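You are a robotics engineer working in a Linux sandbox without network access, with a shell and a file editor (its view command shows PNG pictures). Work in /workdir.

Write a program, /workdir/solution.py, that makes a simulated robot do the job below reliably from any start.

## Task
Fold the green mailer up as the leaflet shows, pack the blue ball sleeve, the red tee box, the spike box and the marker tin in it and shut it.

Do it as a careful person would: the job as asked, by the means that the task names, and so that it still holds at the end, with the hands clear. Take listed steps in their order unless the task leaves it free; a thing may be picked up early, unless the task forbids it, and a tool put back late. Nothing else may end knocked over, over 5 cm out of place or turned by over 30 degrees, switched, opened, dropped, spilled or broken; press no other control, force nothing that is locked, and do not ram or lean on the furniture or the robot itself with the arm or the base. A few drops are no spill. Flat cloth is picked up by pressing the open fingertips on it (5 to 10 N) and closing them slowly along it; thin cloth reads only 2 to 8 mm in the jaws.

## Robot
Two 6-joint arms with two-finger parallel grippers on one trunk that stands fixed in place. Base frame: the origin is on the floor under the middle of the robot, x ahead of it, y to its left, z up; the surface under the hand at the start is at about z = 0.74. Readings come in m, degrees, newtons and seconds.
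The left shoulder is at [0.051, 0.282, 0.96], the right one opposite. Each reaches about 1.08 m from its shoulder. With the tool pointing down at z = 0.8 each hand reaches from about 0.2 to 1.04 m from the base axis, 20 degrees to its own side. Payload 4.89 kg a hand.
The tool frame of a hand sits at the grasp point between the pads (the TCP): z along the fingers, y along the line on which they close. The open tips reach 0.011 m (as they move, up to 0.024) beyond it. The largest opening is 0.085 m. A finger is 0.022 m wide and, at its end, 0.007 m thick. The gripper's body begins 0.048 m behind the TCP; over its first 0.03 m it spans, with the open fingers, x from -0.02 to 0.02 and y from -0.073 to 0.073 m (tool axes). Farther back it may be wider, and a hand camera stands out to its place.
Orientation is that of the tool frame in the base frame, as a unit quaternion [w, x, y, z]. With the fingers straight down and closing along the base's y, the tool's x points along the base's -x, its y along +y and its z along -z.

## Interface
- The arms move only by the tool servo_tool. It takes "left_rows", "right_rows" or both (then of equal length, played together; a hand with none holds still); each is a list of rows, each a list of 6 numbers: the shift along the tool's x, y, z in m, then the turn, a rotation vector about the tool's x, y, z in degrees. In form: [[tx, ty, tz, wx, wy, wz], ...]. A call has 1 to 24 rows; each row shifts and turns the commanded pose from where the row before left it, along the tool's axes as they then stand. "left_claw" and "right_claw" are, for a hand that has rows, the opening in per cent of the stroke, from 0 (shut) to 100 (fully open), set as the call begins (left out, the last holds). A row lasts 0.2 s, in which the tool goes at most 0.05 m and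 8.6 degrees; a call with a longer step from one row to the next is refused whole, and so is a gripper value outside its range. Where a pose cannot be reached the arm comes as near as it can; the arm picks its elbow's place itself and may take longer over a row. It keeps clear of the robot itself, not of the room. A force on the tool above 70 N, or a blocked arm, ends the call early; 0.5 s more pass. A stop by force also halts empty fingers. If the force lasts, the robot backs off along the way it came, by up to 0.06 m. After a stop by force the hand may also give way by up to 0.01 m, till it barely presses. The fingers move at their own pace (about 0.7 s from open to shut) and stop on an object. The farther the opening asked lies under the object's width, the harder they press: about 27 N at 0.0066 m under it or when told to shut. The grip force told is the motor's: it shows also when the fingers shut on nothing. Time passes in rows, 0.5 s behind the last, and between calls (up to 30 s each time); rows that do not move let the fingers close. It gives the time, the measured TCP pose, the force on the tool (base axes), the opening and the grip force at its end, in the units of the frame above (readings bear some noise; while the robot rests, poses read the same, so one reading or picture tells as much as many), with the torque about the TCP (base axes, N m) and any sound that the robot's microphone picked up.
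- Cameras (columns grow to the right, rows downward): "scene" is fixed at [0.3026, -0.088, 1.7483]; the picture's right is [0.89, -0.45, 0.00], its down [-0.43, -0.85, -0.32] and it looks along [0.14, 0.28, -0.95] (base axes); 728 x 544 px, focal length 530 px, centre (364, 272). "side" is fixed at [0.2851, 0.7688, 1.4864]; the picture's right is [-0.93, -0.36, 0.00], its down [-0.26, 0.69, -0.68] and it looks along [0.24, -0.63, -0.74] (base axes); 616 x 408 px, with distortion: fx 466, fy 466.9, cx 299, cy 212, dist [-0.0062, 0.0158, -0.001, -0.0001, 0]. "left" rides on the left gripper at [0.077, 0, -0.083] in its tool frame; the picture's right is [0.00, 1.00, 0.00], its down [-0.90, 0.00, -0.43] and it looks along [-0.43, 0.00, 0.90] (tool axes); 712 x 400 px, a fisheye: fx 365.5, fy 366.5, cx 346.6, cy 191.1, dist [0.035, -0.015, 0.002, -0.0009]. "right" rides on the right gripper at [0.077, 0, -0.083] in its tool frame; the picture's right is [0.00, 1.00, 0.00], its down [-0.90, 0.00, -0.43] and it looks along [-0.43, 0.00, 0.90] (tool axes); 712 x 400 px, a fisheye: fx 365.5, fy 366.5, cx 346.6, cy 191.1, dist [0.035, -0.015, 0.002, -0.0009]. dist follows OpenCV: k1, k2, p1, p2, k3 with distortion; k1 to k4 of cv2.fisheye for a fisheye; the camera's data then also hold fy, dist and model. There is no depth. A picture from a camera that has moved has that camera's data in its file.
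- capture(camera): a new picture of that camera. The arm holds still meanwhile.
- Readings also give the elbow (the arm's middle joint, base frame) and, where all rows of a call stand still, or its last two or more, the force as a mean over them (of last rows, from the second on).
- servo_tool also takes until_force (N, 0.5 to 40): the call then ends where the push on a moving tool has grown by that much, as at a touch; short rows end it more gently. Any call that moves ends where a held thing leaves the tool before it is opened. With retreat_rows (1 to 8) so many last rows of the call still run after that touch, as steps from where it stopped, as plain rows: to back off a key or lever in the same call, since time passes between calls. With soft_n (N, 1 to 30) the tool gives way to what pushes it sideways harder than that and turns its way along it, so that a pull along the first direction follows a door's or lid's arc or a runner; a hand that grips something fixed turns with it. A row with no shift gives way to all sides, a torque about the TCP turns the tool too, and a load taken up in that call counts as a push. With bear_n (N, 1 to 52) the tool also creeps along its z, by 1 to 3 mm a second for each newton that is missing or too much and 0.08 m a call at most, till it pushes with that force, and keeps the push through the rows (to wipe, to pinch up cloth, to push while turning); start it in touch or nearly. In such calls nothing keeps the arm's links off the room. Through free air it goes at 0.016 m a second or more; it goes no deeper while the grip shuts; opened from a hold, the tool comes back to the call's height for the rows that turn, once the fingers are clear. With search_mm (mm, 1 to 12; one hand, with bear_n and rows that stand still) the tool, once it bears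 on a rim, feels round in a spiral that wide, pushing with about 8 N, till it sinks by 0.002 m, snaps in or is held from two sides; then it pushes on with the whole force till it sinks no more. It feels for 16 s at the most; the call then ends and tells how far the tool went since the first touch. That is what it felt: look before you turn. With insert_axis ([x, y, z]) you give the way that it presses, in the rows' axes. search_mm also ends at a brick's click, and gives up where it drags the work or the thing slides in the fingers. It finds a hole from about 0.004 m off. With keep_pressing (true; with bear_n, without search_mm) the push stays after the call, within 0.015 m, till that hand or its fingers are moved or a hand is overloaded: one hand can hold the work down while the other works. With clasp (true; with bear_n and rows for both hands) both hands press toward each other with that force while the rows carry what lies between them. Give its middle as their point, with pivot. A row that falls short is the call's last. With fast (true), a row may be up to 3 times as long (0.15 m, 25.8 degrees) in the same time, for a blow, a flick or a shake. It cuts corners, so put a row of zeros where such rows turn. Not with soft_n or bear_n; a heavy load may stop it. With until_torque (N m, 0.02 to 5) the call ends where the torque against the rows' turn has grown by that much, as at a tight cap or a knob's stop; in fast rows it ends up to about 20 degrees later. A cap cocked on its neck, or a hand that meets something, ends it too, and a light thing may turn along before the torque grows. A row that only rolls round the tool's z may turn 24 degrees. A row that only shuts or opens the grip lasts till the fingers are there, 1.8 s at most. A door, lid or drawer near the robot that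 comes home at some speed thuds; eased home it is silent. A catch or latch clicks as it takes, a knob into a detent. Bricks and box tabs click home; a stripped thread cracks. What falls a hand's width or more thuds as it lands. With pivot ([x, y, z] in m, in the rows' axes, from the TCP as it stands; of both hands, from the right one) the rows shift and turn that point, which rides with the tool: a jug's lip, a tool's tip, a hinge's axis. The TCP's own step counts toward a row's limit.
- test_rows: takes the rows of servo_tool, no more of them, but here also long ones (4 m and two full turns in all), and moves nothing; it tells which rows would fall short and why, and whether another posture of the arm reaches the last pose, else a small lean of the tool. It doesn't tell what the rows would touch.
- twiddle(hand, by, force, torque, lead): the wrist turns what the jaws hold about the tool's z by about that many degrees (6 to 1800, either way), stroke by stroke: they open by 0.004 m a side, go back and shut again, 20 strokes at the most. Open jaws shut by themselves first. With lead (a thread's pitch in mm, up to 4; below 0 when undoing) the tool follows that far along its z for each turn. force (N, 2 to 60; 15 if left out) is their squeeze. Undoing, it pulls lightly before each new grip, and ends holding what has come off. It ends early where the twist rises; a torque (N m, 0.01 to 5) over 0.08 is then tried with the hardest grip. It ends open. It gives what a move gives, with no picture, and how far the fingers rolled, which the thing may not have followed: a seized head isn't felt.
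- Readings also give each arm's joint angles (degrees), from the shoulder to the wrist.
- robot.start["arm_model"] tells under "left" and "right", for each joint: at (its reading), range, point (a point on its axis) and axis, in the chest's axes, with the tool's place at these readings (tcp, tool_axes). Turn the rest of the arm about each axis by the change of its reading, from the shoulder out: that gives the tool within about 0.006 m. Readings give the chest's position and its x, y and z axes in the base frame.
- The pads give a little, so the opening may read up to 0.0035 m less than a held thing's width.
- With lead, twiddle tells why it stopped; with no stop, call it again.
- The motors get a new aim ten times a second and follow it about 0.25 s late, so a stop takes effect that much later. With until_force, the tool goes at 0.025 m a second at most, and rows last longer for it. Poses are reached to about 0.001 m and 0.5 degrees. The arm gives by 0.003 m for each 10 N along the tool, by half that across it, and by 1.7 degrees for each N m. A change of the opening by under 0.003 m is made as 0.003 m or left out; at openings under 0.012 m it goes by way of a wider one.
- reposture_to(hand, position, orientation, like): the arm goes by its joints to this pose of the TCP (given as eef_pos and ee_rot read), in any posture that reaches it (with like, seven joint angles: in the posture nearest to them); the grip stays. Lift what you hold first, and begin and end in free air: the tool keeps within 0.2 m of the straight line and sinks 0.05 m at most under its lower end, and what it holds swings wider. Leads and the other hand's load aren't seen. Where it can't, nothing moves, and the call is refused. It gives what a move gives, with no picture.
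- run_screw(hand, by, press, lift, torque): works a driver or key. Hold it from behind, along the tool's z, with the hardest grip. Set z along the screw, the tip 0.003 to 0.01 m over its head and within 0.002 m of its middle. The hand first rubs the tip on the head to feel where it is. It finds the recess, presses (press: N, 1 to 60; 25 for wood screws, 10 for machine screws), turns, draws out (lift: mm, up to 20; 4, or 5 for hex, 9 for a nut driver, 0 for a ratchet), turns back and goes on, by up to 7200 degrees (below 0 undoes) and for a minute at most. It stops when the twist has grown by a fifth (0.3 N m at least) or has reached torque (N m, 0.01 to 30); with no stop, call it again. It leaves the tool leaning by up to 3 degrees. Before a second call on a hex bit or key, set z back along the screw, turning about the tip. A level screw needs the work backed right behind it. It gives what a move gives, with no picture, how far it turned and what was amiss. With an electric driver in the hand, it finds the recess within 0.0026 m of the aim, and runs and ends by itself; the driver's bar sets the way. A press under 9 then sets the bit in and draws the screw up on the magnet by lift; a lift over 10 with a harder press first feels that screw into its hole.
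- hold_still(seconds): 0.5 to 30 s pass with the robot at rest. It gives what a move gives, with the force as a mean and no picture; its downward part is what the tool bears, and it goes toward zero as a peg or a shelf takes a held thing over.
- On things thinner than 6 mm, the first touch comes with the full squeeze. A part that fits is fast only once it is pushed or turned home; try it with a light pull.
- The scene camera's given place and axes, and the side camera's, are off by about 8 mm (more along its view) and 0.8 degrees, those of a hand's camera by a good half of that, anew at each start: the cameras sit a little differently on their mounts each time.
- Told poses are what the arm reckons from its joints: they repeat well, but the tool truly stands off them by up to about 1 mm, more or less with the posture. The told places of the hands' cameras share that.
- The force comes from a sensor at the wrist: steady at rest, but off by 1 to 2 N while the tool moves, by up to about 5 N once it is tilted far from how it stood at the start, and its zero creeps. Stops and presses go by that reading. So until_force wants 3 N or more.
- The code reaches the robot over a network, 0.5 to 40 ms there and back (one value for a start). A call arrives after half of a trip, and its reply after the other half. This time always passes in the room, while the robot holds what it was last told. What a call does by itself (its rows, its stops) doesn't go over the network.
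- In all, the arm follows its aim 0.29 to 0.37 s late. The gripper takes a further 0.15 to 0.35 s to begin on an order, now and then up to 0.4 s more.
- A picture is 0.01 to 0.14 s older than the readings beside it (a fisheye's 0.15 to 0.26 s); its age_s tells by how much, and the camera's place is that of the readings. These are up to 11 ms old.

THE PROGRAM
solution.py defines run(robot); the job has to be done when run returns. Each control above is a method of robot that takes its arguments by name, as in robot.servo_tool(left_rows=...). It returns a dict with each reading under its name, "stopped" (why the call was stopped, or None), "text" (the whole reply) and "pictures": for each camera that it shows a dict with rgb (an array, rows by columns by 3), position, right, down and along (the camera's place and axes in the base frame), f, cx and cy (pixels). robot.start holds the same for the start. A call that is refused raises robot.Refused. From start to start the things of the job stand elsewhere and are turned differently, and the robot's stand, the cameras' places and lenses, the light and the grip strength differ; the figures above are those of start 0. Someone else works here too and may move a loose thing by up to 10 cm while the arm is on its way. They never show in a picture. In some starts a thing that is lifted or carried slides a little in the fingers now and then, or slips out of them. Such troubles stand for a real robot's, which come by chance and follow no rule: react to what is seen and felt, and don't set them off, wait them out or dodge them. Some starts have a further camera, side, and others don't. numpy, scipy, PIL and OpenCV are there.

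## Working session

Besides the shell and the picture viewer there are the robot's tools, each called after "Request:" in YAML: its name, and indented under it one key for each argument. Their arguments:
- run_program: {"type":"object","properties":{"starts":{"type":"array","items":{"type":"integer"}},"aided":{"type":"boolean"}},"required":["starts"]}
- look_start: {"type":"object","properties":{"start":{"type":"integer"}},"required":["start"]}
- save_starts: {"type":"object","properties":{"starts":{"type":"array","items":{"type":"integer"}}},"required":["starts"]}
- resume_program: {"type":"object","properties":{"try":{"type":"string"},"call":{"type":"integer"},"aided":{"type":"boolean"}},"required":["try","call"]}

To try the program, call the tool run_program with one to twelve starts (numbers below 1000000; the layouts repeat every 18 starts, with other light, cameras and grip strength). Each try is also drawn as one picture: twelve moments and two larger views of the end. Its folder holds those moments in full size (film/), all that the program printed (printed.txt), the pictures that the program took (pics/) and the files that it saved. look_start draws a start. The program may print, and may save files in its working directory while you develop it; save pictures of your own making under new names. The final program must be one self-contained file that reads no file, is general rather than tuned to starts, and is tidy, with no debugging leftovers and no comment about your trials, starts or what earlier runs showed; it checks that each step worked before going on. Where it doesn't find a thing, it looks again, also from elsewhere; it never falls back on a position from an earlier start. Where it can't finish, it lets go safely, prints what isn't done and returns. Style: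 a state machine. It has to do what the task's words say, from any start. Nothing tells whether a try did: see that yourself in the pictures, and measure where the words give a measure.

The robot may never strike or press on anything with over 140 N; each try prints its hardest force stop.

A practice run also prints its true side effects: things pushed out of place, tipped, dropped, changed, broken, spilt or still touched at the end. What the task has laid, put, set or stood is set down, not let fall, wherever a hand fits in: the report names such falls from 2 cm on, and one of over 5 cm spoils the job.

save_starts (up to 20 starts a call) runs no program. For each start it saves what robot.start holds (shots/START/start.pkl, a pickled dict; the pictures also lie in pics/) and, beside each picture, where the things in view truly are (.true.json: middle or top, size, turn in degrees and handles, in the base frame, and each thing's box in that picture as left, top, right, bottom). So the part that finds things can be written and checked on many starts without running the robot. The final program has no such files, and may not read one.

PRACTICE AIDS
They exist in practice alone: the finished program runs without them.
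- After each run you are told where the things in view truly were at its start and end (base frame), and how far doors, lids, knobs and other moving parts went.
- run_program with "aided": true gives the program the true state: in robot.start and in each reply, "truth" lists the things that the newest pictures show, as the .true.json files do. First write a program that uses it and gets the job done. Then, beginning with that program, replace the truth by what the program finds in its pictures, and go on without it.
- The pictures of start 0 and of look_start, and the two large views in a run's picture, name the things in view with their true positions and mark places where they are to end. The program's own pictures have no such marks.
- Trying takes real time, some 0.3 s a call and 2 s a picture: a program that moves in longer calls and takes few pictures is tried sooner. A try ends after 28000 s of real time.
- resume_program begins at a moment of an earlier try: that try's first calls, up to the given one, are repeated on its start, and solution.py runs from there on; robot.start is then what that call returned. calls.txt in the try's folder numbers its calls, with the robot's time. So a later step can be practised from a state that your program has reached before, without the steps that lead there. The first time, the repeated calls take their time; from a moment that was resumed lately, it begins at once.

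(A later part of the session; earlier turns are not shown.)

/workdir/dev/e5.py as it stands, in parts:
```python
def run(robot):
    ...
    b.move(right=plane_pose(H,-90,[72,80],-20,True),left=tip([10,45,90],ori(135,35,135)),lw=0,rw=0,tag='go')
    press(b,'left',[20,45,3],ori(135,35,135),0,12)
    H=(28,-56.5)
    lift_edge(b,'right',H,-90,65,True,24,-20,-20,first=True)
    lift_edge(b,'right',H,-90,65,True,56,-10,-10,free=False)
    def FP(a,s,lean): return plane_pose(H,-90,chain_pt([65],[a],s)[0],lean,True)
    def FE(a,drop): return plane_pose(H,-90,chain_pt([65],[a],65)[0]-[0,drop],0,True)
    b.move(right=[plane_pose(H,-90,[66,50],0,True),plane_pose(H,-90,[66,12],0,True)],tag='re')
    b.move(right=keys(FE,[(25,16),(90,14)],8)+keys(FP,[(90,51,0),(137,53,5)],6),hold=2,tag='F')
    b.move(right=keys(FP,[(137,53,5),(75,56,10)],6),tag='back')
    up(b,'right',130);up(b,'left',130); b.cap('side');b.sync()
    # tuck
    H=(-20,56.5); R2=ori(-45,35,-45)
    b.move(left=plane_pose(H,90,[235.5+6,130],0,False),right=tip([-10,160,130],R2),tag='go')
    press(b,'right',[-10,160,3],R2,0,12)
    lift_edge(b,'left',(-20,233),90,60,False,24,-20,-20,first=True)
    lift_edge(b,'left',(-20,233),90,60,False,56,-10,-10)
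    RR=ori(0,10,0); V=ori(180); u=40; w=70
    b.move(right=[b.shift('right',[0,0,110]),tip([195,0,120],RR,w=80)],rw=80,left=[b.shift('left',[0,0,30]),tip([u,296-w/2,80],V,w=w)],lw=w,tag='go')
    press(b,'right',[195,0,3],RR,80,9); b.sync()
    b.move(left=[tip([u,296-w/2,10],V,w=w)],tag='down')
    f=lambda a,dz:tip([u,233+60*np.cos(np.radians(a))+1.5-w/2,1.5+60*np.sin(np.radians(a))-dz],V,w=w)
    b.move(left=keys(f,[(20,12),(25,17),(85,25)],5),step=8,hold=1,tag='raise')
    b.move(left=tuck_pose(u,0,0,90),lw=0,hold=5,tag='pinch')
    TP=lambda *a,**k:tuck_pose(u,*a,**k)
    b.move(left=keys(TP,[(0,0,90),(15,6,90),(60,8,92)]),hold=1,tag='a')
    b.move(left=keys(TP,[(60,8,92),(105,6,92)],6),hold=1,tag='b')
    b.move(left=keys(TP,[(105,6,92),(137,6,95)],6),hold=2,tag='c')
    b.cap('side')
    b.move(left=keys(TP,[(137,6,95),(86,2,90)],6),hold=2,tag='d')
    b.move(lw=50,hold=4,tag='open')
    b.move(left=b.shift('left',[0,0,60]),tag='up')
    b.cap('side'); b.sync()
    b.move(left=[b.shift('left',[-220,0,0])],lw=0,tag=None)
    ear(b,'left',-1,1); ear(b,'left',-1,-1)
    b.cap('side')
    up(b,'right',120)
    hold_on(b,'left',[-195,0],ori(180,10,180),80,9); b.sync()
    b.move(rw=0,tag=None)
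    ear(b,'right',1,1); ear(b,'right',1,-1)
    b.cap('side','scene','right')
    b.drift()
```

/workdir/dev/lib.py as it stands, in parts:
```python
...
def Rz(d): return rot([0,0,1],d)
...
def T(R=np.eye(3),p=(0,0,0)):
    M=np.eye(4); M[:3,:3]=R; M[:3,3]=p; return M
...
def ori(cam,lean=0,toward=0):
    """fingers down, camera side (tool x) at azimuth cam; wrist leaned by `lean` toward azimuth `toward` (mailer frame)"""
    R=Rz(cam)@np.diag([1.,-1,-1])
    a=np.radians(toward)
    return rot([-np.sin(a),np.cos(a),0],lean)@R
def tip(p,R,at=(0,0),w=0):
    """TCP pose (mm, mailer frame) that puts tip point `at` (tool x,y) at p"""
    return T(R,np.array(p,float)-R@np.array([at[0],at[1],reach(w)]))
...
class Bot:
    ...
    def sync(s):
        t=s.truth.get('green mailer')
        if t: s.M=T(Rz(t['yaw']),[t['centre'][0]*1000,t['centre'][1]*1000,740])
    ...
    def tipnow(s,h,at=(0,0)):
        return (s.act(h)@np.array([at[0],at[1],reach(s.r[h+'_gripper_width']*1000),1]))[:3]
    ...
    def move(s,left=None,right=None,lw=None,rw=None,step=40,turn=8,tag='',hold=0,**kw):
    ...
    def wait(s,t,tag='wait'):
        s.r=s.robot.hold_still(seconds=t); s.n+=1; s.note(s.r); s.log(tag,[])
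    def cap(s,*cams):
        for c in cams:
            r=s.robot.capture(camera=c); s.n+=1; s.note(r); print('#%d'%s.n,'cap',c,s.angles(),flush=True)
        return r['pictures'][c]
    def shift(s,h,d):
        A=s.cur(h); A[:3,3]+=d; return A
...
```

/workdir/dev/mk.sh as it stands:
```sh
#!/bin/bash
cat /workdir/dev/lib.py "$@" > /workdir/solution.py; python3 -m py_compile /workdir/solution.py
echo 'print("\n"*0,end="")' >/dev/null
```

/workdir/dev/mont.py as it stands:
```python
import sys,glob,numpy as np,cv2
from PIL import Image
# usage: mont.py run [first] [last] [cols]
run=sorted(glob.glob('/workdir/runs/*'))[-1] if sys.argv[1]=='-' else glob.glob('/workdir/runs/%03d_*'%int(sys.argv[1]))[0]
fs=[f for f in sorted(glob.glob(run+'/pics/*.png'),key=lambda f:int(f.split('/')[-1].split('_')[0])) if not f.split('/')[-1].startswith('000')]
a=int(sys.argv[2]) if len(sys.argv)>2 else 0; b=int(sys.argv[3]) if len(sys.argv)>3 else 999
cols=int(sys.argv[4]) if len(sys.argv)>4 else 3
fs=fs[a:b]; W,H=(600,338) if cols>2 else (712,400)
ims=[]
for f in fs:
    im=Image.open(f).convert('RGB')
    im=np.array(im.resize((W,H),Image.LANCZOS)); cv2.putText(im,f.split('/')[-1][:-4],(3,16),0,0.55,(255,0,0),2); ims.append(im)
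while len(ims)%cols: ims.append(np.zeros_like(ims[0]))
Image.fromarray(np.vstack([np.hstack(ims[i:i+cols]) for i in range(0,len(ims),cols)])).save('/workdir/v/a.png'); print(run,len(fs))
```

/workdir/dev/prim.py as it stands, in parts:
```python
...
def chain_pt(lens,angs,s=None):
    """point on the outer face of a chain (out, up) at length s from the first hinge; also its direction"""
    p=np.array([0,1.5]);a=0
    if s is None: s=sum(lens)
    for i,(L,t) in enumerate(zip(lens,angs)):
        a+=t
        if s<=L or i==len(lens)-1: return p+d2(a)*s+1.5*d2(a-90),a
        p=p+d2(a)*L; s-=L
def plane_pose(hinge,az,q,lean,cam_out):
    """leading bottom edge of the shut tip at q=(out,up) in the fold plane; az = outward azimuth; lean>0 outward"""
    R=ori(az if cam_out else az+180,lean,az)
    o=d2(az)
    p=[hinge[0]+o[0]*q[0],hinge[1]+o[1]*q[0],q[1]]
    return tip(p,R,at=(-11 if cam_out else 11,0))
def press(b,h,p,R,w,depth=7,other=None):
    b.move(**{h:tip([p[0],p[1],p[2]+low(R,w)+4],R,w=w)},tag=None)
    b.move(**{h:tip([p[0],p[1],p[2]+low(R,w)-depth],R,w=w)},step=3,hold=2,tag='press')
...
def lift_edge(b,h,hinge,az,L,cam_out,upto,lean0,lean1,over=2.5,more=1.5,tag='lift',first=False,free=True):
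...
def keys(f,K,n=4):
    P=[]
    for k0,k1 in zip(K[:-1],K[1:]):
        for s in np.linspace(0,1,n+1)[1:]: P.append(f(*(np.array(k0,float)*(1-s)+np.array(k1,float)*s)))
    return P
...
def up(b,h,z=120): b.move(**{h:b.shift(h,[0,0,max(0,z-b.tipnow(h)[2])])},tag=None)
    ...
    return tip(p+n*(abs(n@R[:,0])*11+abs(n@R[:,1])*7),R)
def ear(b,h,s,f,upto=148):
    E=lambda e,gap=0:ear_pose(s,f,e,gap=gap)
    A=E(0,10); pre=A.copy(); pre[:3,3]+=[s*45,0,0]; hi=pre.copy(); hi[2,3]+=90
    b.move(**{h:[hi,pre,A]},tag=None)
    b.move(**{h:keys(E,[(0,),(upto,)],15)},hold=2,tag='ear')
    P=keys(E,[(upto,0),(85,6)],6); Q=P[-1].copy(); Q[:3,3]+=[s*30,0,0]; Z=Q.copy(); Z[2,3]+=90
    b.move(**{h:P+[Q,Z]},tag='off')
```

Request:
run_program:
  starts: [4]
  aided: true

```text
start 4: the program ran to its end; ended at 133 s after 65 calls; force stops 0; side effects: prize box left inner is still touched; picture: runs/012_start4/film.png
truly, at the start (base frame, m): green mailer middle [0.429, 0.252, 0.741], turned -90.0 degrees; blue ball sleeve middle [0.549, -0.045, 0.772], turned -19.0 degrees; green mailer inside top [0.433, 0.252, 0.743], turned -90.0 degrees; red tee box middle [0.524, -0.119, 0.76], turned -19.0 degrees; spike box middle [0.457, -0.178, 0.762], turned -19.0 degrees; marker tin middle [0.543, -0.207, 0.759], turned -19.0 degrees; prize goods board middle [0.524, -0.119, 0.744], turned -19.0 degrees; green mailer back wall middle [0.519, 0.252, 0.741], turned to -0.0 degrees (shut 90.0, open 0.0); green mailer right back ear middle [0.518, 0.13, 0.741], turned to 0.0 degrees (shut 90.0, open 0.0); green mailer lid middle [0.608, 0.253, 0.741], turned to -0.0 degrees (shut 90.0, open 0.0); green mailer right lid wing middle [0.608, 0.138, 0.741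], turned to 0.0 degrees (shut 90.0, open 0.0); green mailer right outer wall middle [0.43, 0.118, 0.741], turned to -0.0 degrees (shut 90.0, open 0.0); green mailer right wall top middle [0.43, 0.081, 0.741], turned to 0.0 degrees (shut 90.0, open 0.0); green mailer left back ear middle [0.517, 0.375, 0.741], turned to 0.0 degrees (shut 90.0, open 0.0); green mailer tuck flap middle [0.692, 0.253, 0.741], turned to -0.0 degrees (shut 90.0, open 0.0); green mailer right inner wall middle [0.43, 0.044, 0.741], turned to 0.0 degrees (shut 90.0, open 0.0)
truly, at the end (base frame, m): green mailer middle [0.437, 0.26, 0.742], turned -88.0 degrees; blue ball sleeve middle [0.549, -0.045, 0.772], turned -19.0 degrees; green mailer inside top [0.441, 0.26, 0.743], turned -88.0 degrees; red tee box middle [0.524, -0.119, 0.76], turned -19.0 degrees; spike box middle [0.457, -0.178, 0.762], turned -19.0 degrees; marker tin middle [0.543, -0.207, 0.759], turned -19.0 degrees; green mailer left inner wall middle [0.43, 0.467, 0.741], turned to 0.5 degrees (shut 90.0, open 0.0); green mailer left wall top middle [0.432, 0.431, 0.741], turned to -0.5 degrees (shut 90.0, open 0.0); green mailer left outer wall middle [0.433, 0.394, 0.742], turned to -0.0 degrees (shut 90.0, open 0.0); green mailer left front ear middle [0.385, 0.364, 0.781], turned to 70.5 degrees (shut 90.0, open 0.0); green mailer left back ear middle [0.485, 0.369, 0.781], turned to 67.0 degrees (shut 90.0, open 0.0); green mailer right front ear middle [0.392, 0.152, 0.781], turned to 69.5 degrees (shut 90.0, open 0.0); green mailer right wall top middle [0.443, 0.089, 0.742], turned to -0.5 degrees (shut 90.0, open 0.0); green mailer right back ear middle [0.494, 0.152, 0.78], turned to 60.6 degrees (shut 90.0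, open 0.0); green mailer right outer wall middle [0.442, 0.125, 0.742], turned to 0.1 degrees (shut 90.0, open 0.0); green mailer right inner wall middle [0.444, 0.052, 0.742], turned to 0.5 degrees (shut 90.0, open 0.0)
truly, parts that move: green mailer back wall turns from 90 (shut) to 0 (open) degrees: -0 at the start, -0 to 64.2 on the way, 61.4 at the end; green mailer right back ear turns from 90 (shut) to 0 (open) degrees: 0 at the start, -1.4 to 119.2 on the way, 60.6 at the end; green mailer lid turns from 90 (shut) to 0 (open) degrees: -0 at the start, -0 to 10 on the way, 1.1 at the end; green mailer right lid wing turns from 90 (shut) to 0 (open) degrees: 0 at the start, 0 to 0.1 on the way, 0.1 at the end; green mailer right outer wall turns from 90 (shut) to 0 (open) degrees: -0 at the start, -0.1 to 0.8 on the way, 0.1 at the end; green mailer right wall top turns from 90 (shut) to 0 (open) degrees: 0 at the start, -0.6 to 0 on the way, -0.5 at the end; green mailer left back ear turns from 90 (shut) to 0 (open) degrees: 0 at the start, 0 to 130.8 on the way, 67 at the end; green mailer tuck flap turns from 90 (shut) to 0 (open) degrees: -0 at the start, -48.6 to 89.5 on the way, 1.7 at the end
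ee t45 L [-20.8 310.5  28.4] F[ 0.9 -0.8  0.4] w0 tuck=6 | -0 -1 2 y0 t0
#27 edge t49 L [-21.7 305.2   3. ] F[2.5 8.7 0.8] w0 tuck=6 | -0 -1 2 y0 t0
#28 lift t52 L [-21.8 278.2  49. ] F[-0.1  3.1  0.1] w0 tuck=57 | -0 -1 2 y0 t0
#29 free t54 L [-21.1 311.8  56.9] F[ 1.  -0.2  0. ] w0 tuck=25 | -0 -1 2 y0 t0
#30 go t58 L [ 39.4 260.8  79.7] F[0.3 0.1 0.3] w70 R [195.3   1.  120.3] F[ 0.1  0.6 -0.5] w80 tuck=25 | 1 -1 2 y0 t0
#32 press t62 R [195.2   2.    4.5] F[ 4.1 -1.7 20.4] w83 tuck=25 | 1 -1 2 y0 t0
#33 down t63 L [ 38.9 260.4  10. ] F[0.9 0.2 1.1] w70 tuck=25 | 0 0 2 y0 t0
#34 raise t67 L [ 38.6 205.   37.4] F[0.6 3.3 1.5] w71 tuck=83 | -1 -1 2 y0 t0
#35 pinch t69 L [ 38.8 232.8  33.5] F[0.8 1.  2.6] w3 tuck=90 | -1 -1 2 y0 t0
#36 a t71 L [ 38.9 130.  192.3] F[-0.4  2.3  1.1] w3 lid=10 tuck=24 | -1 -1 2 y0 t0
#37 b t73 L [ 39.3  -2.7 200.3] F[-0.4  0.2  4.2] w3 lid=8 tuck=-20 | -1 -1 2 y0 t0
#38 c t75 L [ 39.3 -84.3 144.4] F[-1.8 -1.   3.1] w3 F=68 lid=8 tuck=-49 | -1 -1 2 y0 t0
#39 cap side F=68 lid=8 tuck=-49 | -1 -1 2 y0 t0
#40 d t78 L [ 39.4  63.8 210.2] F[-1.6 -0.2  5.3] w3 lid=3 | -1 0 2 y0 t0
#41 open t80 L [ 39.4  63.6 214. ] F[0.6 0.1 0.3] w50 | -1 0 2 y0 t0
#42 up t82 L [ 40.1  64.8 271.2] F[ 0.9 -0.8  0.4] w50 B=64 | -1 0 2 y0 t0
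#43 cap side B=64 | -1 0 2 y0 t0
#46 ear t92 L [-71.1  25.5  26.8] F[ 0.1 -0.5  0.1] w0 B=62 eBL=131 | 2 1 2 y0 t0
#47 off t95 L [-148.5   18.8  116.8] F[ 1.6  0.5 -1.3] w0 eBL=67 | 2 1 2 y0 t0
#49 ear t101 L [-72.5 -23.7  26.5] F[ 0.1  0.9 -0.3] w0 F=66 eBL=67 eFL=137 | 2 3 2 y-1 t0
#50 off t104 L [-151.   -19.5  116.8] F[1.  0.9 0.1] w0 eBL=67 eFL=71 | 2 3 2 y-1 t0
#51 cap side eBL=67 eFL=71 | 2 3 2 y-1 t0
#55 press t112 L [-195.8   -0.3    4.1] F[ 5.3 -1.5 22.8] w83 eBL=67 eFL=71 | 2 3 2 y-1 t0
#58 ear t121 R [70.7 25.5 26.7] F[ 2.2  1.7 -1.2] w0 B=61 eBL=67 eBR=119 eFL=71 | -10 3 2 y2 t0
#59 off t124 R [148.5  18.7 116.1] F[ 0.6  0.6 -1.6] w0 eBL=67 eBR=61 eFL=70 | -10 3 2 y2 t0
#61 ear t130 R [ 71.7 -24.1  26.4] F[0.9 1.  0. ] w0 F=66 eBL=67 eBR=61 eFL=70 eFR=135 | -10 4 2 y2 t0
#62 off t133 R [151.4 -19.4 116.6] F[ 0.4  0.5 -0.8] w0 eBL=67 eBR=61 eFL=70 eFR=70 | -10 4 2 y2 t0
#63 cap side eBL=67 eBR=61 eFL=70 eFR=70 | -10 4 2 y2 t0
#64 cap scene eBL=67 eBR=61 eFL=70 eFR=70 | -10 4 2 y2 t0
#65 cap right eBL=67 eBR=61 eFL=70 eFR=70 | -10 4 2 y2 t0
  drift left [-0.2  2.8  6.2] 0.77 [ -32.    15.5    0.   144.4  155.1   82.1 -120.9]
  drift right [-0.2 -0.9 -0.3] 0.17 [ 36.4  21.6   0.  111.9 145.8  74.   -3.2]
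```

```bash
cd /workdir; head -22 $(ls -d runs/* | tail -1)/printed.txt; python3 dev/mont.py - 0 9 3
```

```text
#1 go t4 L [ 9.5 44.8 90.2] F[0.7 1.1 0.8] w0 R [  20.  -138.6   83.2] F[-0.3 -1.1  0.2] w0 | 0 0 1 y-0 t0
#3 press t8 L [19.5 45.6  8.7] F[-1.5 -4.7 35.8] w0 | 0 0 1 y-0 t0
#6 edge t12 R [  28.9 -133.2    3.8] F[ -0.9 -11.6   4.8] w0 | 0 1 1 y-0 t0
#7 lift t13 R [  28.1 -122.8   28.6] F[-0.4 -1.3  0.1] w0 | 0 1 2 y-0 t0
#8 free t14 R [  28.7 -139.    30.6] F[-0.2 -0.2  0.2] w0 | 0 1 2 y-0 t0
#10 edge t17 R [  28.3 -132.9    1.9] F[ -0.  -11.1   3.4] w0 | 0 1 2 y-0 t0
#11 lift t21 R [  28.6 -105.7   55. ] F[ 1.6 -9.9  5.8] w0 F=52 | 0 3 1 y1 t0
#12 re t22 R [  28.7 -132.2   11.9] F[0.1 0.1 0.2] w0 F=21 | 0 3 2 y1 t0
#13 F t26 R [ 28.3 -29.5  38.5] F[-1.7 -2.1  2.1] w0 F=134 | 0 3 1 y1 t0
#14 back t28 R [ 28.9 -82.1  53.7] F[-0.1  0.6 -0.5] w0 F=74 | 0 3 2 y1 t0
#17 cap side F=68 | 0 2 2 y1 t0
#18 go t34 L [-20.5 309.4 130.2] F[ 1.2 -0.1 -0.6] w0 R [ -9.3 160.9 129.5] F[ 0.6  1.3 -1.6] w0 F=68 | -0 0 2 y0 t0
#20 press t38 R [ -9.5 161.5   9. ] F[ 5.  -2.  19.3] w0 | -0 0 2 y0 t0
#23 edge t42 L [-21.6 304.8   4.6] F[ 0.3 11.3  0. ] w0 | -0 0 2 y0 t0
#24 lift t44 L [-21.7 298.9  28.2] F[-0.5 11.2  0.8] w0 tuck=24 | -0 -1 2 y0 t0
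#25 free t45 L [-20.8 310.5  28.4] F[ 0.9 -0.8  0.4] w0 tuck=6 | -0 -1 2 y0 t0
#27 edge t49 L [-21.7 305.2   3. ] F[2.5 8.7 0.8] w0 tuck=6 | -0 -1 2 y0 t0
#28 lift t52 L [-21.8 278.2  49. ] F[-0.1  3.1  0.1] w0 tuck=57 | -0 -1 2 y0 t0
#29 free t54 L [-21.1 311.8  56.9] F[ 1.  -0.2  0. ] w0 tuck=25 | -0 -1 2 y0 t0
#30 go t58 L [ 39.4 260.8  79.7] F[0.3 0.1 0.3] w70 R [195.3   1.  120.3] F[ 0.1  0.6 -0.5] w80 tuck=25 | 1 -1 2 y0 t0
#32 press t62 R [195.2   2.    4.5] F[ 4.1 -1.7 20.4] w83 tuck=25 | 1 -1 2 y0 t0
#33 down t63 L [ 38.9 260.4  10. ] F[0.9 0.2 1.1] w70 tuck=25 | 0 0 2 y0 t0
/workdir/runs/012_start4 7
```

View /workdir/v/a.png

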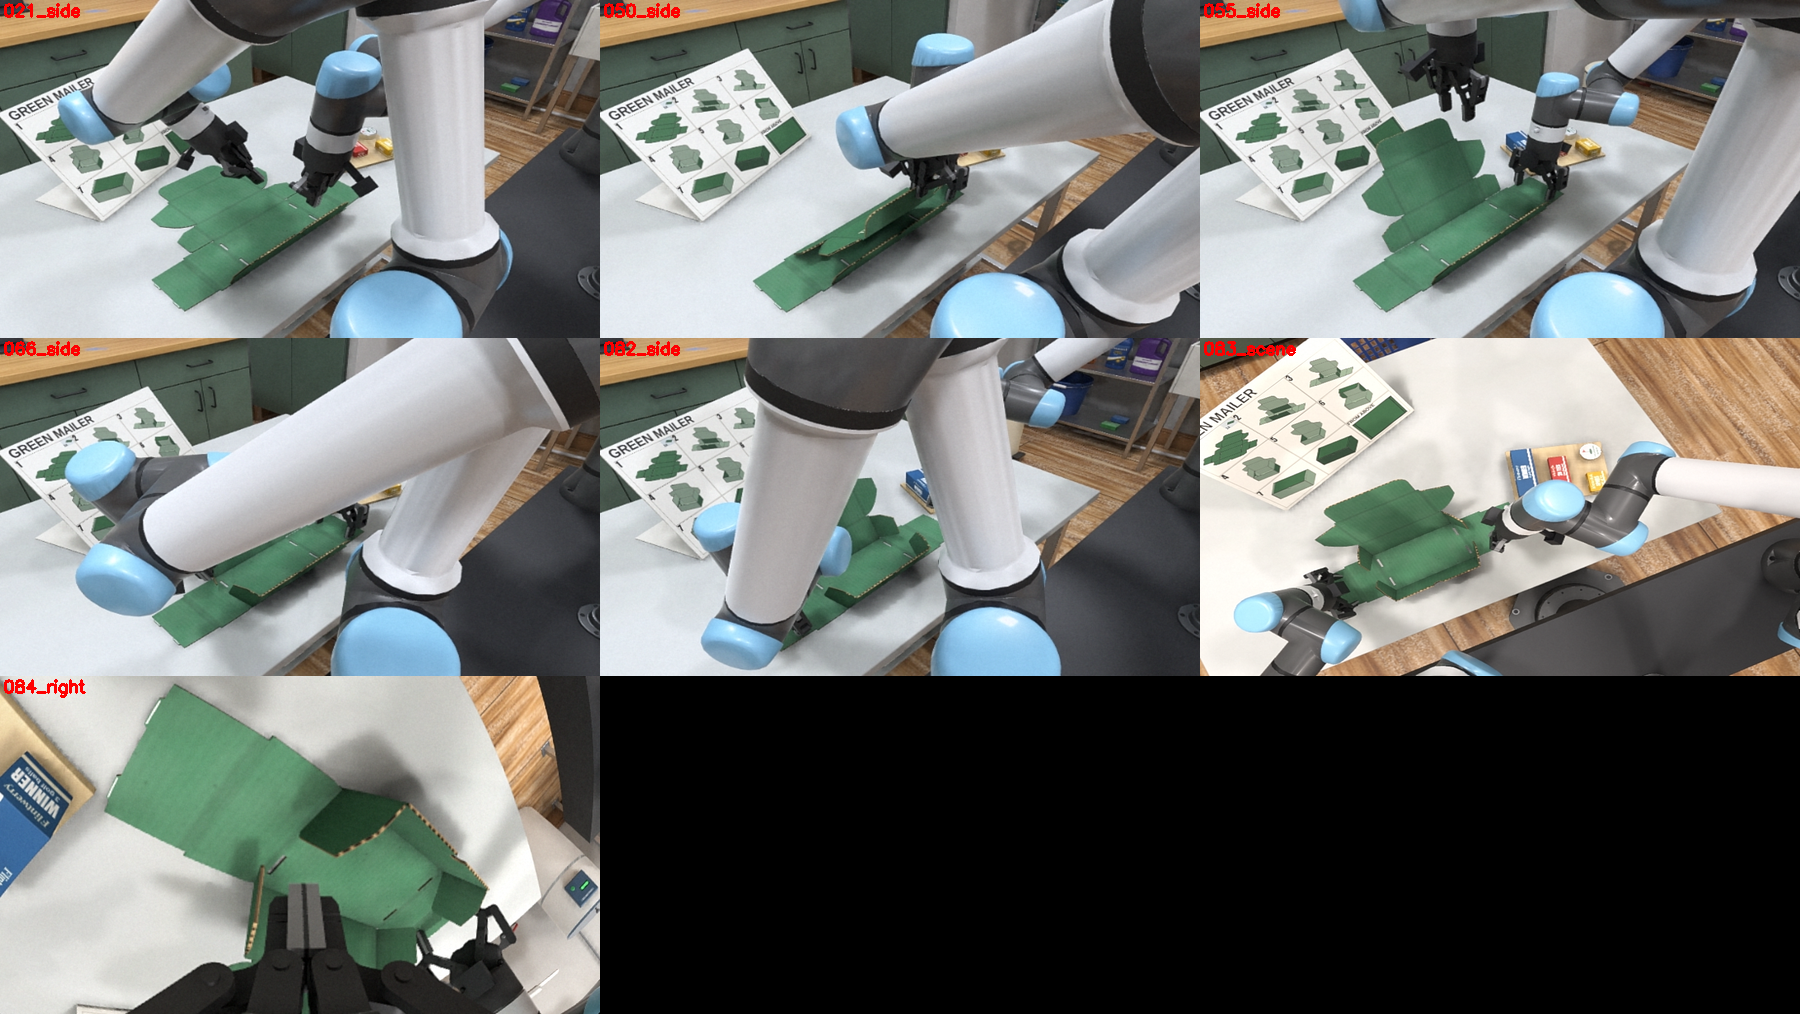

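```bash
cd /workdir/runs; grep -l "=146\|=96" */printed.txt; for f in $(grep -l "=146" */printed.txt); do cut -c1-170 $f | tail -42; tail -32 $(dirname $f)/solution.py; done
```

```text
005_start4/printed.txt
#1 go t3 L [-162.5  189.3   60.3] F[ 0.4  0.3 -0.5] w0 R [ 30.  175.1  89.8] F[ 0.9 -0.2 -1.2] w0 | 0 0 1 y-0 t0
#2 near t4 L [-161.4  189.     4.7] F[ 1.  -0.2  0.5] w0 R [ 30.4 175.9  12.1] F[ 0.5 -0.1 -1.1] w0 | 0 0 1 y-0 t0
#3 press t6 L [-161.3  189.1    0. ] F[0.4 0.7 1.8] w0 R [ 30.3 175.9   8.2] F[ 2.5 -2.3 10.5] w0 | 0 0 2 y-0 t0
#4 off t8 L [-161.4  188.8    1.1] F[1.  0.2 0.7] w0 | 0 0 2 y-0 t0
#5 cap left | 0 0 2 y-0 t0
#6 push-1 t10 L [-159.2  189.     1.1] F[-1.4  1.5  0.3] w0 | 0 0 2 y-0 t0
#7 push1 t11 L [-158.7  189.     1.5] F[-6.8  1.1  0.5] w0 | 1 0 2 y-0 t0
#8 push2 t12 L [-158.4  189.1    1.2] F[-7.9  0.9  1.2] w0 | 1 0 2 y-0 t0
#9 lift3 t14 L [-157.7  189.     4.6] F[-7.7  1.2 -0.3] w0 wL=4 | 1 0 2 y-0 t0
#10 lift6 t16 L [-157.3  189.     8.3] F[-7.7  1.3  0.9] w0 wL=7 | 1 0 2 y-0 t0
#11 lift10 t18 L [-156.8  188.9   11.9] F[-8.1  1.1  0.1] w0 wL=11 | 1 0 2 y-0 t0
#12 lift15 t20 L [-155.6  189.1   17.1] F[-7.7  1.4  0.7] w0 wL=16 | 1 0 2 y-0 t0
#13 cap left wL=16 | 1 0 2 y-0 t0
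#14 fold30 t22 L [-154.1  189.5   19.1] F[-10.2   1.1   2.9] w0 wL=18 | 2 1 2 y-0 t0
#15 back t24 L [-156.9  189.5    4.5] F[-2.8  0.7  1.1] w0 wL=4 | 2 1 2 y-0 t0
#16 wait t27 wL=4 | 2 1 2 y-0 t0
#17 fold60 t31 L [-134.8  190.    44.7] F[-13.5  -1.4  13.8] w0 wL=50 | 3 1 2 y-0 t0
#18 back t33 L [-156.3  188.3    3.6] F[ 0.6 -0.1  0.8] w0 wL=17 | 3 1 2 y-0 t0
#19 wait t36 wL=17 | 3 1 2 y-0 t0
#20 fold90 t41 L [-102.6  188.9   46.7] F[-1.7 -0.4  0.5] w0 wL=87 | 3 1 2 y-0 t0
#21 back t43 L [-144.5  189.    26.4] F[ 0.9 -0.3  0.3] w0 wL=44 | 3 1 2 y-0 t0
#22 wait t46 wL=44 | 3 1 2 y-0 t0
#23 fold120 t51 L [-80.3 188.9  41.7] F[-1.3 -0.9  0.4] w0 wL=116 | 3 1 2 y-0 t0
#24 back t53 L [-122.1  188.9   43.4] F[1.1 0.1 0.4] w0 wL=67 | 3 1 2 y-0 t0
#25 wait t57 wL=67 | 3 1 2 y-0 t0
#26 fold150 t61 L [-63.8 188.4  25.9] F[ 0.6 -0.4  1.6] w0 wL=146 | 3 1 2 y-0 t0
#27 back t63 L [-95.  188.5  46. ] F[0.2 0.2 0. ] w0 wL=96 | 3 1 2 y-0 t0
#28 wait t67 wL=96 | 3 1 2 y-0 t0
#29 wait t77 wL=96 | 3 1 2 y-0 t0
#30 wait t98 wL=96 | 3 1 2 y-0 t0
#31 cap left wL=96 | 3 1 2 y-0 t0
  drift left [-0.5  0.1  0.9] 0.16 [ -6.3  25.6   0.  112.4 138.   90.  -96.5]
  drift right [ 1.9 -0.5  5.6] 0.25 [ 32.6  54.2   0.   77.4 149.2  65.2 -53.5]
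    def drift(s):
        for h in HANDS: print('  drift',h,(s.meas(h)-s.cmd[h])[:3,3],'%.2f'%dist(s.meas(h),s.cmd[h])[1],np.array(s.r[h+'_joint angles']))
def run(robot):
    b=Bot(robot)
    RR=ori(0,30,0)
    RL=ori(180,0,0)
    v=189;L=56;u0=-90
    b.move(left=tip([u0-L-16,v,60],RL),right=tip([30,175,90],RR),lw=0,rw=0,tag='go')
    b.move(right=tip([30,175,3+low(RR)+3],RR),left=tip([u0-L-16,v,4],RL),tag='near')
    b.move(right=tip([30,175,3+low(RR)-6],RR),left=tip([u0-L-16,v,-1.5],RL),step=2,hold=2,tag='press')
    z=b.tipnow('left')[2]
    b.move(left=tip([u0-L-16,v,z+0.3],RL),step=1,hold=2,tag='off')
    b.cap('left')
    for d in (-1,1,2):
        b.move(left=tip([u0-L-11+d,v,z+0.3],RL),step=1,hold=2,tag='push%g'%d)
    for zz in (3,6,10,15):
        b.move(left=tip([u0-L-11+2+zz*zz/2/L,v,z+0.3+zz],RL),step=1,hold=2,tag='lift%g'%zz)
    b.cap('left')
    def P(th,off=0):
        a=np.radians(th)
        if th<=90: return tip([u0-L*np.cos(a)-1.5*np.sin(a)-11-off,v,max(3,1.5+L*np.sin(a)-12)],RL)
        r=L-12
        return tip([u0-r*np.cos(a)-1.5*np.sin(a)-11-off,v,1.5+r*np.sin(a)-1.5*np.cos(a)],RL)
    last=20
    for th in (30,60,90,120,150):
        b.move(left=[P(t) for t in np.arange(last,th+1,5)],hold=3,tag='fold%g'%th)
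        last=max(th-50,10)
        b.move(left=[P(t) for t in np.arange(th,last-1,-10)],hold=1,tag='back')
        b.wait(3)
    b.wait(10);b.wait(20)
    b.cap('left')
    b.drift()
```

```bash
cd /workdir/dev; sed -n 12,22p ../runs/012_start4/calls.txt | cut -c1-100
cat > e6.py <<'EOF'
def run(robot):
    b=Bot(robot)
    H=(28,-56.5); b.M=T(Rz(-90),[429,252,740])
    def FP(a,s,lean): return plane_pose(H,-90,chain_pt([65],[a],s)[0],lean,True)
    def back(): b.move(right=keys(FP,[(137,53,5),(55,56,10)],6),hold=1,tag='back')
    def fold(a=137): b.move(right=keys(FP,[(55,53,10),(a,53,5)],8),hold=2,tag='fold')
    back()
    for i in range(3): fold(); back()
    fold(); b.wait(3); back()
    fold(); b.wait(10); back()
    b.wait(20)
    fold(); back()
EOF
./mk.sh model.py prim.py e6.py
```

```text
12 22.1 s servo_tool
13 25.9 s servo_tool
14 27.8 s servo_tool
15 28.8 s servo_tool
16 30.2 s servo_tool
17 30.2 s capture
18 34.5 s servo_tool
19 35.7 s servo_tool
20 38.0 s servo_tool
21 39.2 s servo_tool
22 40.2 s servo_tool
```

Request:
resume_program:
  try: "012_start4"
  call: 13
  aided: true

```text
start 4: the program ran to its end; ended at 90 s after 16 calls; force stops 0; side effects: prize box is still touched; picture: runs/013_start4/film.png
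truly, at the start (base frame, m): green mailer middle [0.429, 0.252, 0.741], turned -90.0 degrees; blue ball sleeve middle [0.549, -0.045, 0.772], turned -19.0 degrees; green mailer inside top [0.433, 0.252, 0.743], turned -90.0 degrees; red tee box middle [0.524, -0.119, 0.76], turned -19.0 degrees; spike box middle [0.457, -0.178, 0.762], turned -19.0 degrees; marker tin middle [0.543, -0.207, 0.759], turned -19.0 degrees; prize goods board middle [0.524, -0.119, 0.744], turned -19.0 degrees; green mailer back wall middle [0.519, 0.252, 0.741], turned to -0.0 degrees (shut 90.0, open 0.0); green mailer right back ear middle [0.518, 0.13, 0.741], turned to 0.0 degrees (shut 90.0, open 0.0); green mailer lid middle [0.608, 0.253, 0.741], turned to -0.0 degrees (shut 90.0, open 0.0); green mailer right lid wing middle [0.608, 0.138, 0.741], turned to 0.0 degrees (shut 90.0, open 0.0); green mailer right outer wall middle [0.43, 0.118, 0.741], turned to -0.0 degrees (shut 90.0, open 0.0); green mailer right wall top middle [0.43, 0.081, 0.741], turned to 0.0 degrees (shut 90.0, open 0.0); green mailer left back ear middle [0.517, 0.375, 0.741], turned to 0.0 degrees (shut 90.0, open 0.0); green mailer tuck flap middle [0.692, 0.253, 0.741], turned to -0.0 degrees (shut 90.0, open 0.0); green mailer right inner wall middle [0.43, 0.044, 0.741], turned to 0.0 degrees (shut 90.0, open 0.0)
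truly, at the end (base frame, m): green mailer middle [0.432, 0.252, 0.742], turned -89.0 degrees; blue ball sleeve middle [0.549, -0.045, 0.772], turned -19.0 degrees; green mailer inside top [0.436, 0.252, 0.743], turned -89.0 degrees; red tee box middle [0.524, -0.119, 0.76], turned -19.0 degrees; spike box middle [0.457, -0.178, 0.762], turned -19.0 degrees; marker tin middle [0.543, -0.207, 0.759], turned -19.0 degrees; green mailer back wall middle [0.522, 0.253, 0.742], turned to 0.1 degrees (shut 90.0, open 0.0); green mailer front wall middle [0.369, 0.251, 0.774], turned to 78.7 degrees (shut 90.0, open 0.0); green mailer right front ear middle [0.37, 0.128, 0.773], turned to -0.3 degrees (shut 90.0, open 0.0); green mailer right back ear middle [0.522, 0.13, 0.742], turned to 0.1 degrees (shut 90.0, open 0.0); green mailer lid middle [0.61, 0.254, 0.742], turned to -0.1 degrees (shut 90.0, open 0.0); green mailer right outer wall middle [0.433, 0.117, 0.742], turned to 0.1 degrees (shut 90.0, open 0.0); green mailer left back ear middle [0.519, 0.375, 0.742], turned to 0.1 degrees (shut 90.0, open 0.0); green mailer left outer wall middle [0.43, 0.386, 0.742], turned to 0.1 degrees (shut 90.0, open 0.0); green mailer left front ear middle [0.367, 0.373, 0.773], turned to -0.2 degrees (shut 90.0, open 0.0); green mailer right lid wing middle [0.612, 0.139, 0.742], turned to -0.0 degrees (shut 90.0, open 0.0)
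truly, parts that move: green mailer back wall turns from 90 (shut) to 0 (open) degrees: -0 at the start, -0 to 0.2 on the way, 0.1 at the end; green mailer right back ear turns from 90 (shut) to 0 (open) degrees: 0 at the start, 0 to 0.1 on the way, 0.1 at the end; green mailer lid turns from 90 (shut) to 0 (open) degrees: -0 at the start, -0.1 to -0 on the way, -0.1 at the end; green mailer right lid wing turns from 90 (shut) to 0 (open) degrees: 0 at the start, 0 to 0 on the way, -0 at the end; green mailer right outer wall turns from 90 (shut) to 0 (open) degrees: -0 at the start, -0 to 0.8 on the way, 0.1 at the end; green mailer right wall top turns from 90 (shut) to 0 (open) degrees: 0 at the start, 0 to 0 on the way, -0 at the end; green mailer left back ear turns from 90 (shut) to 0 (open) degrees: 0 at the start, 0 to 0.1 on the way, 0.1 at the end; green mailer tuck flap turns from 90 (shut) to 0 (open) degrees: -0 at the start, -0 to -0 on the way, -0 at the end
#1 back t28 R [ 28.  -99.9  44.1] F[-0.1  0.7 -0.2] w0 F=68 | 0 3 2 y1 t0
#2 fold t31 R [ 28.3 -29.4  38.1] F[-0.9 -1.3  2.3] w0 F=134 | 0 3 1 y1 t0
#3 back t33 R [  28.  -100.4   44.2] F[-0.4  1.   0. ] w0 F=72 | 0 3 2 y1 t0
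#4 fold t35 R [ 28.3 -29.2  38.2] F[-1.3 -1.1  2.5] w0 F=134 | 0 3 1 y1 t0
#5 back t37 R [  27.8 -100.8   44. ] F[ 0.6  1.6 -0.3] w0 F=74 | 0 3 2 y1 t0
#6 fold t40 R [ 28.3 -29.6  38.1] F[-0.1 -0.6  2.3] w0 F=134 | 0 3 1 y1 t0
#7 back t42 R [  27.5 -100.6   45. ] F[0.4 1.3 0.2] w0 F=76 | 0 3 2 y1 t0
#8 fold t45 R [ 28.4 -29.7  38.4] F[-1.6 -1.1  2.1] w0 F=134 | 0 3 1 y1 t0
#9 wait t48 F=134 | 0 3 1 y1 t0
#10 back t50 R [  28.2 -100.9   44.8] F[0.3 1.6 0. ] w0 F=78 | 0 3 2 y1 t0
#11 fold t53 R [ 28.5 -30.3  38. ] F[-0.7 -0.4  1.8] w0 F=134 | 0 3 1 y1 t0
#12 wait t63 F=133 | 0 3 1 y1 t0
#13 back t65 R [  28.  -100.5   44.8] F[0.2 1.5 0. ] w0 F=79 | 0 3 2 y1 t0
#14 wait t86 F=79 | 0 3 1 y1 t0
#15 fold t88 R [ 28.6 -30.   38.3] F[-0.7 -1.2  2.6] w0 F=133 | 0 3 1 y1 t0
#16 back t90 R [  27.8 -101.3   44.6] F[0.  1.  0.6] w0 F=79 | 0 3 2 y1 t0
```

```bash
cd /workdir/dev; cat > e6.py <<'EOF'
def run(robot):
    b=Bot(robot)
    H=(28,-53.5); b.M=T(Rz(-90),[429,252,740])
    def FP(a,s,lean): return plane_pose(H,-90,chain_pt([65],[a],s)[0],lean,True)
    b.move(left=b.shift('left',[0,0,0]),tag=None)
    def back(a): b.move(right=keys(FP,[(a,55,5),(70,56,10)],8),hold=1,tag='back')
    def fold(a,a0=70): b.move(right=keys(FP,[(a0,55,10),(a,55,5)],8),hold=2,tag='fold')
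    fold(150,134); back(150)
    fold(160); back(160)
    fold(160); back(160)
    fold(168); back(168)
    fold(175); back(175)
EOF
./mk.sh model.py prim.py e6.py
```

```text
(no output)
```

Request:
resume_program:
  try: "012_start4"
  call: 13
  aided: true

```text
start 4: the program ran to its end; ended at 52 s after 11 calls; force stops 0; side effects: prize box is still touched; picture: runs/014_start4/film.png
truly, at the start (base frame, m): green mailer middle [0.429, 0.252, 0.741], turned -90.0 degrees; blue ball sleeve middle [0.549, -0.045, 0.772], turned -19.0 degrees; green mailer inside top [0.433, 0.252, 0.743], turned -90.0 degrees; red tee box middle [0.524, -0.119, 0.76], turned -19.0 degrees; spike box middle [0.457, -0.178, 0.762], turned -19.0 degrees; marker tin middle [0.543, -0.207, 0.759], turned -19.0 degrees; prize goods board middle [0.524, -0.119, 0.744], turned -19.0 degrees; green mailer back wall middle [0.519, 0.252, 0.741], turned to -0.0 degrees (shut 90.0, open 0.0); green mailer right back ear middle [0.518, 0.13, 0.741], turned to 0.0 degrees (shut 90.0, open 0.0); green mailer lid middle [0.608, 0.253, 0.741], turned to -0.0 degrees (shut 90.0, open 0.0); green mailer right lid wing middle [0.608, 0.138, 0.741], turned to 0.0 degrees (shut 90.0, open 0.0); green mailer right outer wall middle [0.43, 0.118, 0.741], turned to -0.0 degrees (shut 90.0, open 0.0); green mailer right wall top middle [0.43, 0.081, 0.741], turned to 0.0 degrees (shut 90.0, open 0.0); green mailer left back ear middle [0.517, 0.375, 0.741], turned to 0.0 degrees (shut 90.0, open 0.0); green mailer tuck flap middle [0.692, 0.253, 0.741], turned to -0.0 degrees (shut 90.0, open 0.0); green mailer right inner wall middle [0.43, 0.044, 0.741], turned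 to 0.0 degrees (shut 90.0, open 0.0)
truly, at the end (base frame, m): green mailer middle [0.432, 0.252, 0.742], turned -89.0 degrees; blue ball sleeve middle [0.549, -0.045, 0.772], turned -19.0 degrees; green mailer inside top [0.436, 0.252, 0.743], turned -89.0 degrees; red tee box middle [0.524, -0.119, 0.76], turned -19.0 degrees; spike box middle [0.457, -0.178, 0.762], turned -19.0 degrees; marker tin middle [0.543, -0.207, 0.759], turned -19.0 degrees; green mailer back wall middle [0.522, 0.253, 0.742], turned to 0.1 degrees (shut 90.0, open 0.0); green mailer front wall middle [0.377, 0.251, 0.775], turned to 92.7 degrees (shut 90.0, open 0.0); green mailer right front ear middle [0.362, 0.134, 0.774], turned to -39.6 degrees (shut 90.0, open 0.0); green mailer right back ear middle [0.522, 0.13, 0.742], turned to 0.1 degrees (shut 90.0, open 0.0); green mailer lid middle [0.61, 0.254, 0.742], turned to -0.1 degrees (shut 90.0, open 0.0); green mailer right outer wall middle [0.434, 0.117, 0.742], turned to 0.1 degrees (shut 90.0, open 0.0); green mailer left back ear middle [0.519, 0.375, 0.742], turned to 0.1 degrees (shut 90.0, open 0.0); green mailer left front ear middle [0.36, 0.368, 0.774], turned to -39.6 degrees (shut 90.0, open 0.0); green mailer left outer wall middle [0.43, 0.386, 0.742], turned to 0.1 degrees (shut 90.0, open 0.0); green mailer right lid wing middle [0.612, 0.139, 0.742], turned to -0.0 degrees (shut 90.0, open 0.0)
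truly, parts that move: green mailer back wall turns from 90 (shut) to 0 (open) degrees: -0 at the start, -0 to 0.1 on the way, 0.1 at the end; green mailer right back ear turns from 90 (shut) to 0 (open) degrees: 0 at the start, 0 to 0.1 on the way, 0.1 at the end; green mailer lid turns from 90 (shut) to 0 (open) degrees: -0 at the start, -0.1 to -0 on the way, -0.1 at the end; green mailer right lid wing turns from 90 (shut) to 0 (open) degrees: 0 at the start, 0 to 0 on the way, -0 at the end; green mailer right outer wall turns from 90 (shut) to 0 (open) degrees: -0 at the start, -0 to 0.2 on the way, 0.1 at the end; green mailer right wall top turns from 90 (shut) to 0 (open) degrees: 0 at the start, 0 to 0 on the way, -0 at the end; green mailer left back ear turns from 90 (shut) to 0 (open) degrees: 0 at the start, 0 to 0.1 on the way, 0.1 at the end; green mailer tuck flap turns from 90 (shut) to 0 (open) degrees: -0 at the start, -0 to -0 on the way, -0 at the end
#2 fold t29 R [ 27.9 -20.   31.8] F[ 0.7 -8.4  7.6] w0 F=146 eFL=-24 eFR=-24 | 0 3 1 y1 t0
#3 back t32 R [ 28.3 -84.4  51.1] F[ 0.1  1.4 -0.3] w0 F=80 eFL=-8 eFR=-8 | 0 3 2 y1 t0
#4 fold t34 R [ 27.8 -15.8  25.9] F[ 1.4 -8.3 13.1] w0 F=153 eFL=-49 eFR=-49 | 0 3 1 y1 t0
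#5 back t37 R [ 28.1 -84.8  51.3] F[ 0.3  1.3 -0.2] w0 F=84 eFL=-25 eFR=-25 | 0 3 2 y1 t0
#6 fold t40 R [ 27.9 -14.4  23.6] F[ 0.2 -5.2  7.8] w0 F=156 eFL=-61 eFR=-61 | 0 3 1 y1 t0
#7 back t42 R [ 28.1 -83.9  50.9] F[0.5 1.3 0.1] w0 F=87 eFL=-28 eFR=-28 | 0 3 2 y1 t0
#8 fold t45 R [ 27.8 -13.   19.3] F[ 1.3 -9.5 14.6] w0 F=161 eFL=-76 eFR=-76 | 0 3 1 y1 t0
#9 back t47 R [ 28.  -85.2  50.6] F[ 0.2  1.4 -0.3] w0 F=90 eFL=-36 eFR=-36 | 0 3 2 y1 t0
#10 fold t50 R [ 27.8 -12.5  18.1] F[  6.2 -12.1  25.5] w0 F=162 eFL=-79 eFR=-79 | 0 3 1 y1 t0
#11 back t52 R [ 28.1 -84.1  51.2] F[-0.1  1.2 -0.1] w0 F=93 eFL=-40 eFR=-40 | 0 3 2 y1 t0
```

```bash
cd /workdir/dev; python3 - <<'EOF'
s=open('e5.py').read()
s=s.replace("(137,53,5)],6),hold=2,tag='F')","(142,53,5)],6),hold=2,tag='F'); b.wait(12)")
s=s.replace("keys(FP,[(137,53,5),(75,56,10)],6)","keys(FP,[(142,53,5),(70,56,10)],6)")
s=s.replace("(137,6,95)],6),hold=2,tag='c')\n    b.cap('side')","(141,6,98)],6),hold=2,tag='c'); b.wait(12)")
s=s.replace("[(137,6,95),(86,2,90)]","[(141,6,98),(82,2,105),(82,2,85)]")
s=s.replace("up(b,'right',130);up(b,'left',130); b.cap('side');b.sync()","up(b,'right',130);up(b,'left',130); b.sync()")
s=s.replace("    b.cap('side')\n    up(b,'right',120)","    up(b,'right',120)")
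open('e5.py','w').write(s)
s=open('prim.py').read()
s=s.replace("wall=88","wall=83").replace("def ear(b,h,s,f,upto=148)","def ear(b,h,s,f,upto=158)").replace("hold=2,tag='ear')","hold=2,tag='ear'); b.wait(10)")
s=s.replace("A=E(0,10)","A=E(0,14)")
open('prim.py','w').write(s)
EOF
cat >> prim.py <<'EOF'
def side_pose(s,o,phi,along,w,corner,drop=0,dz=0,do=0):
    """inner finger's back corner (corner=7) or pad corner (0) on the outer face of the inner wall"""
    q,a=chain_pt((67.5,7,62.5),(o,phi/2,phi/2),74.5+along)
    out=100.5+q[0]+corner+w/2+do
    return tip([s*out,0,q[1]-drop+dz],ori(-90),w=w)
def side_nick(b,h,s):
    g='left' if h=='right' else 'right'
    az=0 if s>0 else 180
    b.move(**{g:[b.shift(g,[0,0,max(0,110-b.tipnow(g)[2])]),tip([-s*150,-20,110],ori(-90)),tip([0,-8,110],ori(-90))],g[0]+'w':0,
       h:[b.shift(h,[0,0,max(0,110-b.tipnow(h)[2])]),plane_pose((s*175,0),az,[70,110],-20,True)],h[0]+'w':0},tag='go')
    press(b,g,[0,-8,3],ori(-90),0,6); b.sync()
    lift_edge(b,h,(s*175,0),az,62.5,True,24,-20,-20,first=True)
    lift_edge(b,h,(s*175,0),az,62.5,True,56,-10,-10)
    up(b,g,110)
def side_roll(b,h,s,w=50):
    S=lambda *a,**k:side_pose(s,*a,**k)
    A=S(0,22,62.5,w,7,drop=15,do=6); Z=A.copy(); Z[2,3]+=70
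    b.move(**{h:[Z,A],h[0]+'w':w},tag='at')
    f=lambda o,phi,drop:S(o,phi,62.5,w,7,drop=drop)
    b.move(**{h:keys(f,[(0,24,16),(10,38,17),(38,52,17)],4)},hold=1,tag='s1')
    f=lambda o,phi,al:S(o,phi,al,w,7)
    b.move(**{h:keys(f,[(38,52,45.5),(70,62,46),(90,68,48)],4)},hold=1,tag='s2')
    b.cap('side')
    b.move(**{h:keys(f,[(90,68,48),(90,90,50)],4)},hold=1,tag='s3')
    f=lambda phi,al:S(90,phi,al,w,0)
    b.move(**{h:keys(f,[(90,43),(125,48)],5)},hold=1,tag='s4')
    b.cap('side')
    for ww in (42,34,26,19,13):
        x=ww-4-7-0; r=48; z=69-np.sqrt(max(r*r-(x-1.5)**2,0))
        b.move(**{h:tip([s*(104.5-ww/2),0,z],ori(-90),w=ww),h[0]+'w':ww},hold=2,step=5,tag='sq%d'%ww)
    b.move(**{h:tip([s*97,0,21],ori(-90),w=10),h[0]+'w':5},hold=4,tag='shut')
    b.cap('side')
    b.move(**{h[0]+'w':30},hold=4,tag='open')
    up(b,h,100)
EOF
cat > e7.py <<'EOF'
def run(robot):
    b=Bot(robot)
    side_nick(b,'left',-1)
    b.move(right=[tip([195,0,110],ori(0,10,0),w=80)],rw=80,tag=None)
    press(b,'right',[195,0,3],ori(0,10,0),80,9); b.sync()
    side_roll(b,'left',-1)
    b.cap('side','scene','left')
EOF
./mk.sh model.py prim.py e5.py
```

```text
(no output)
```

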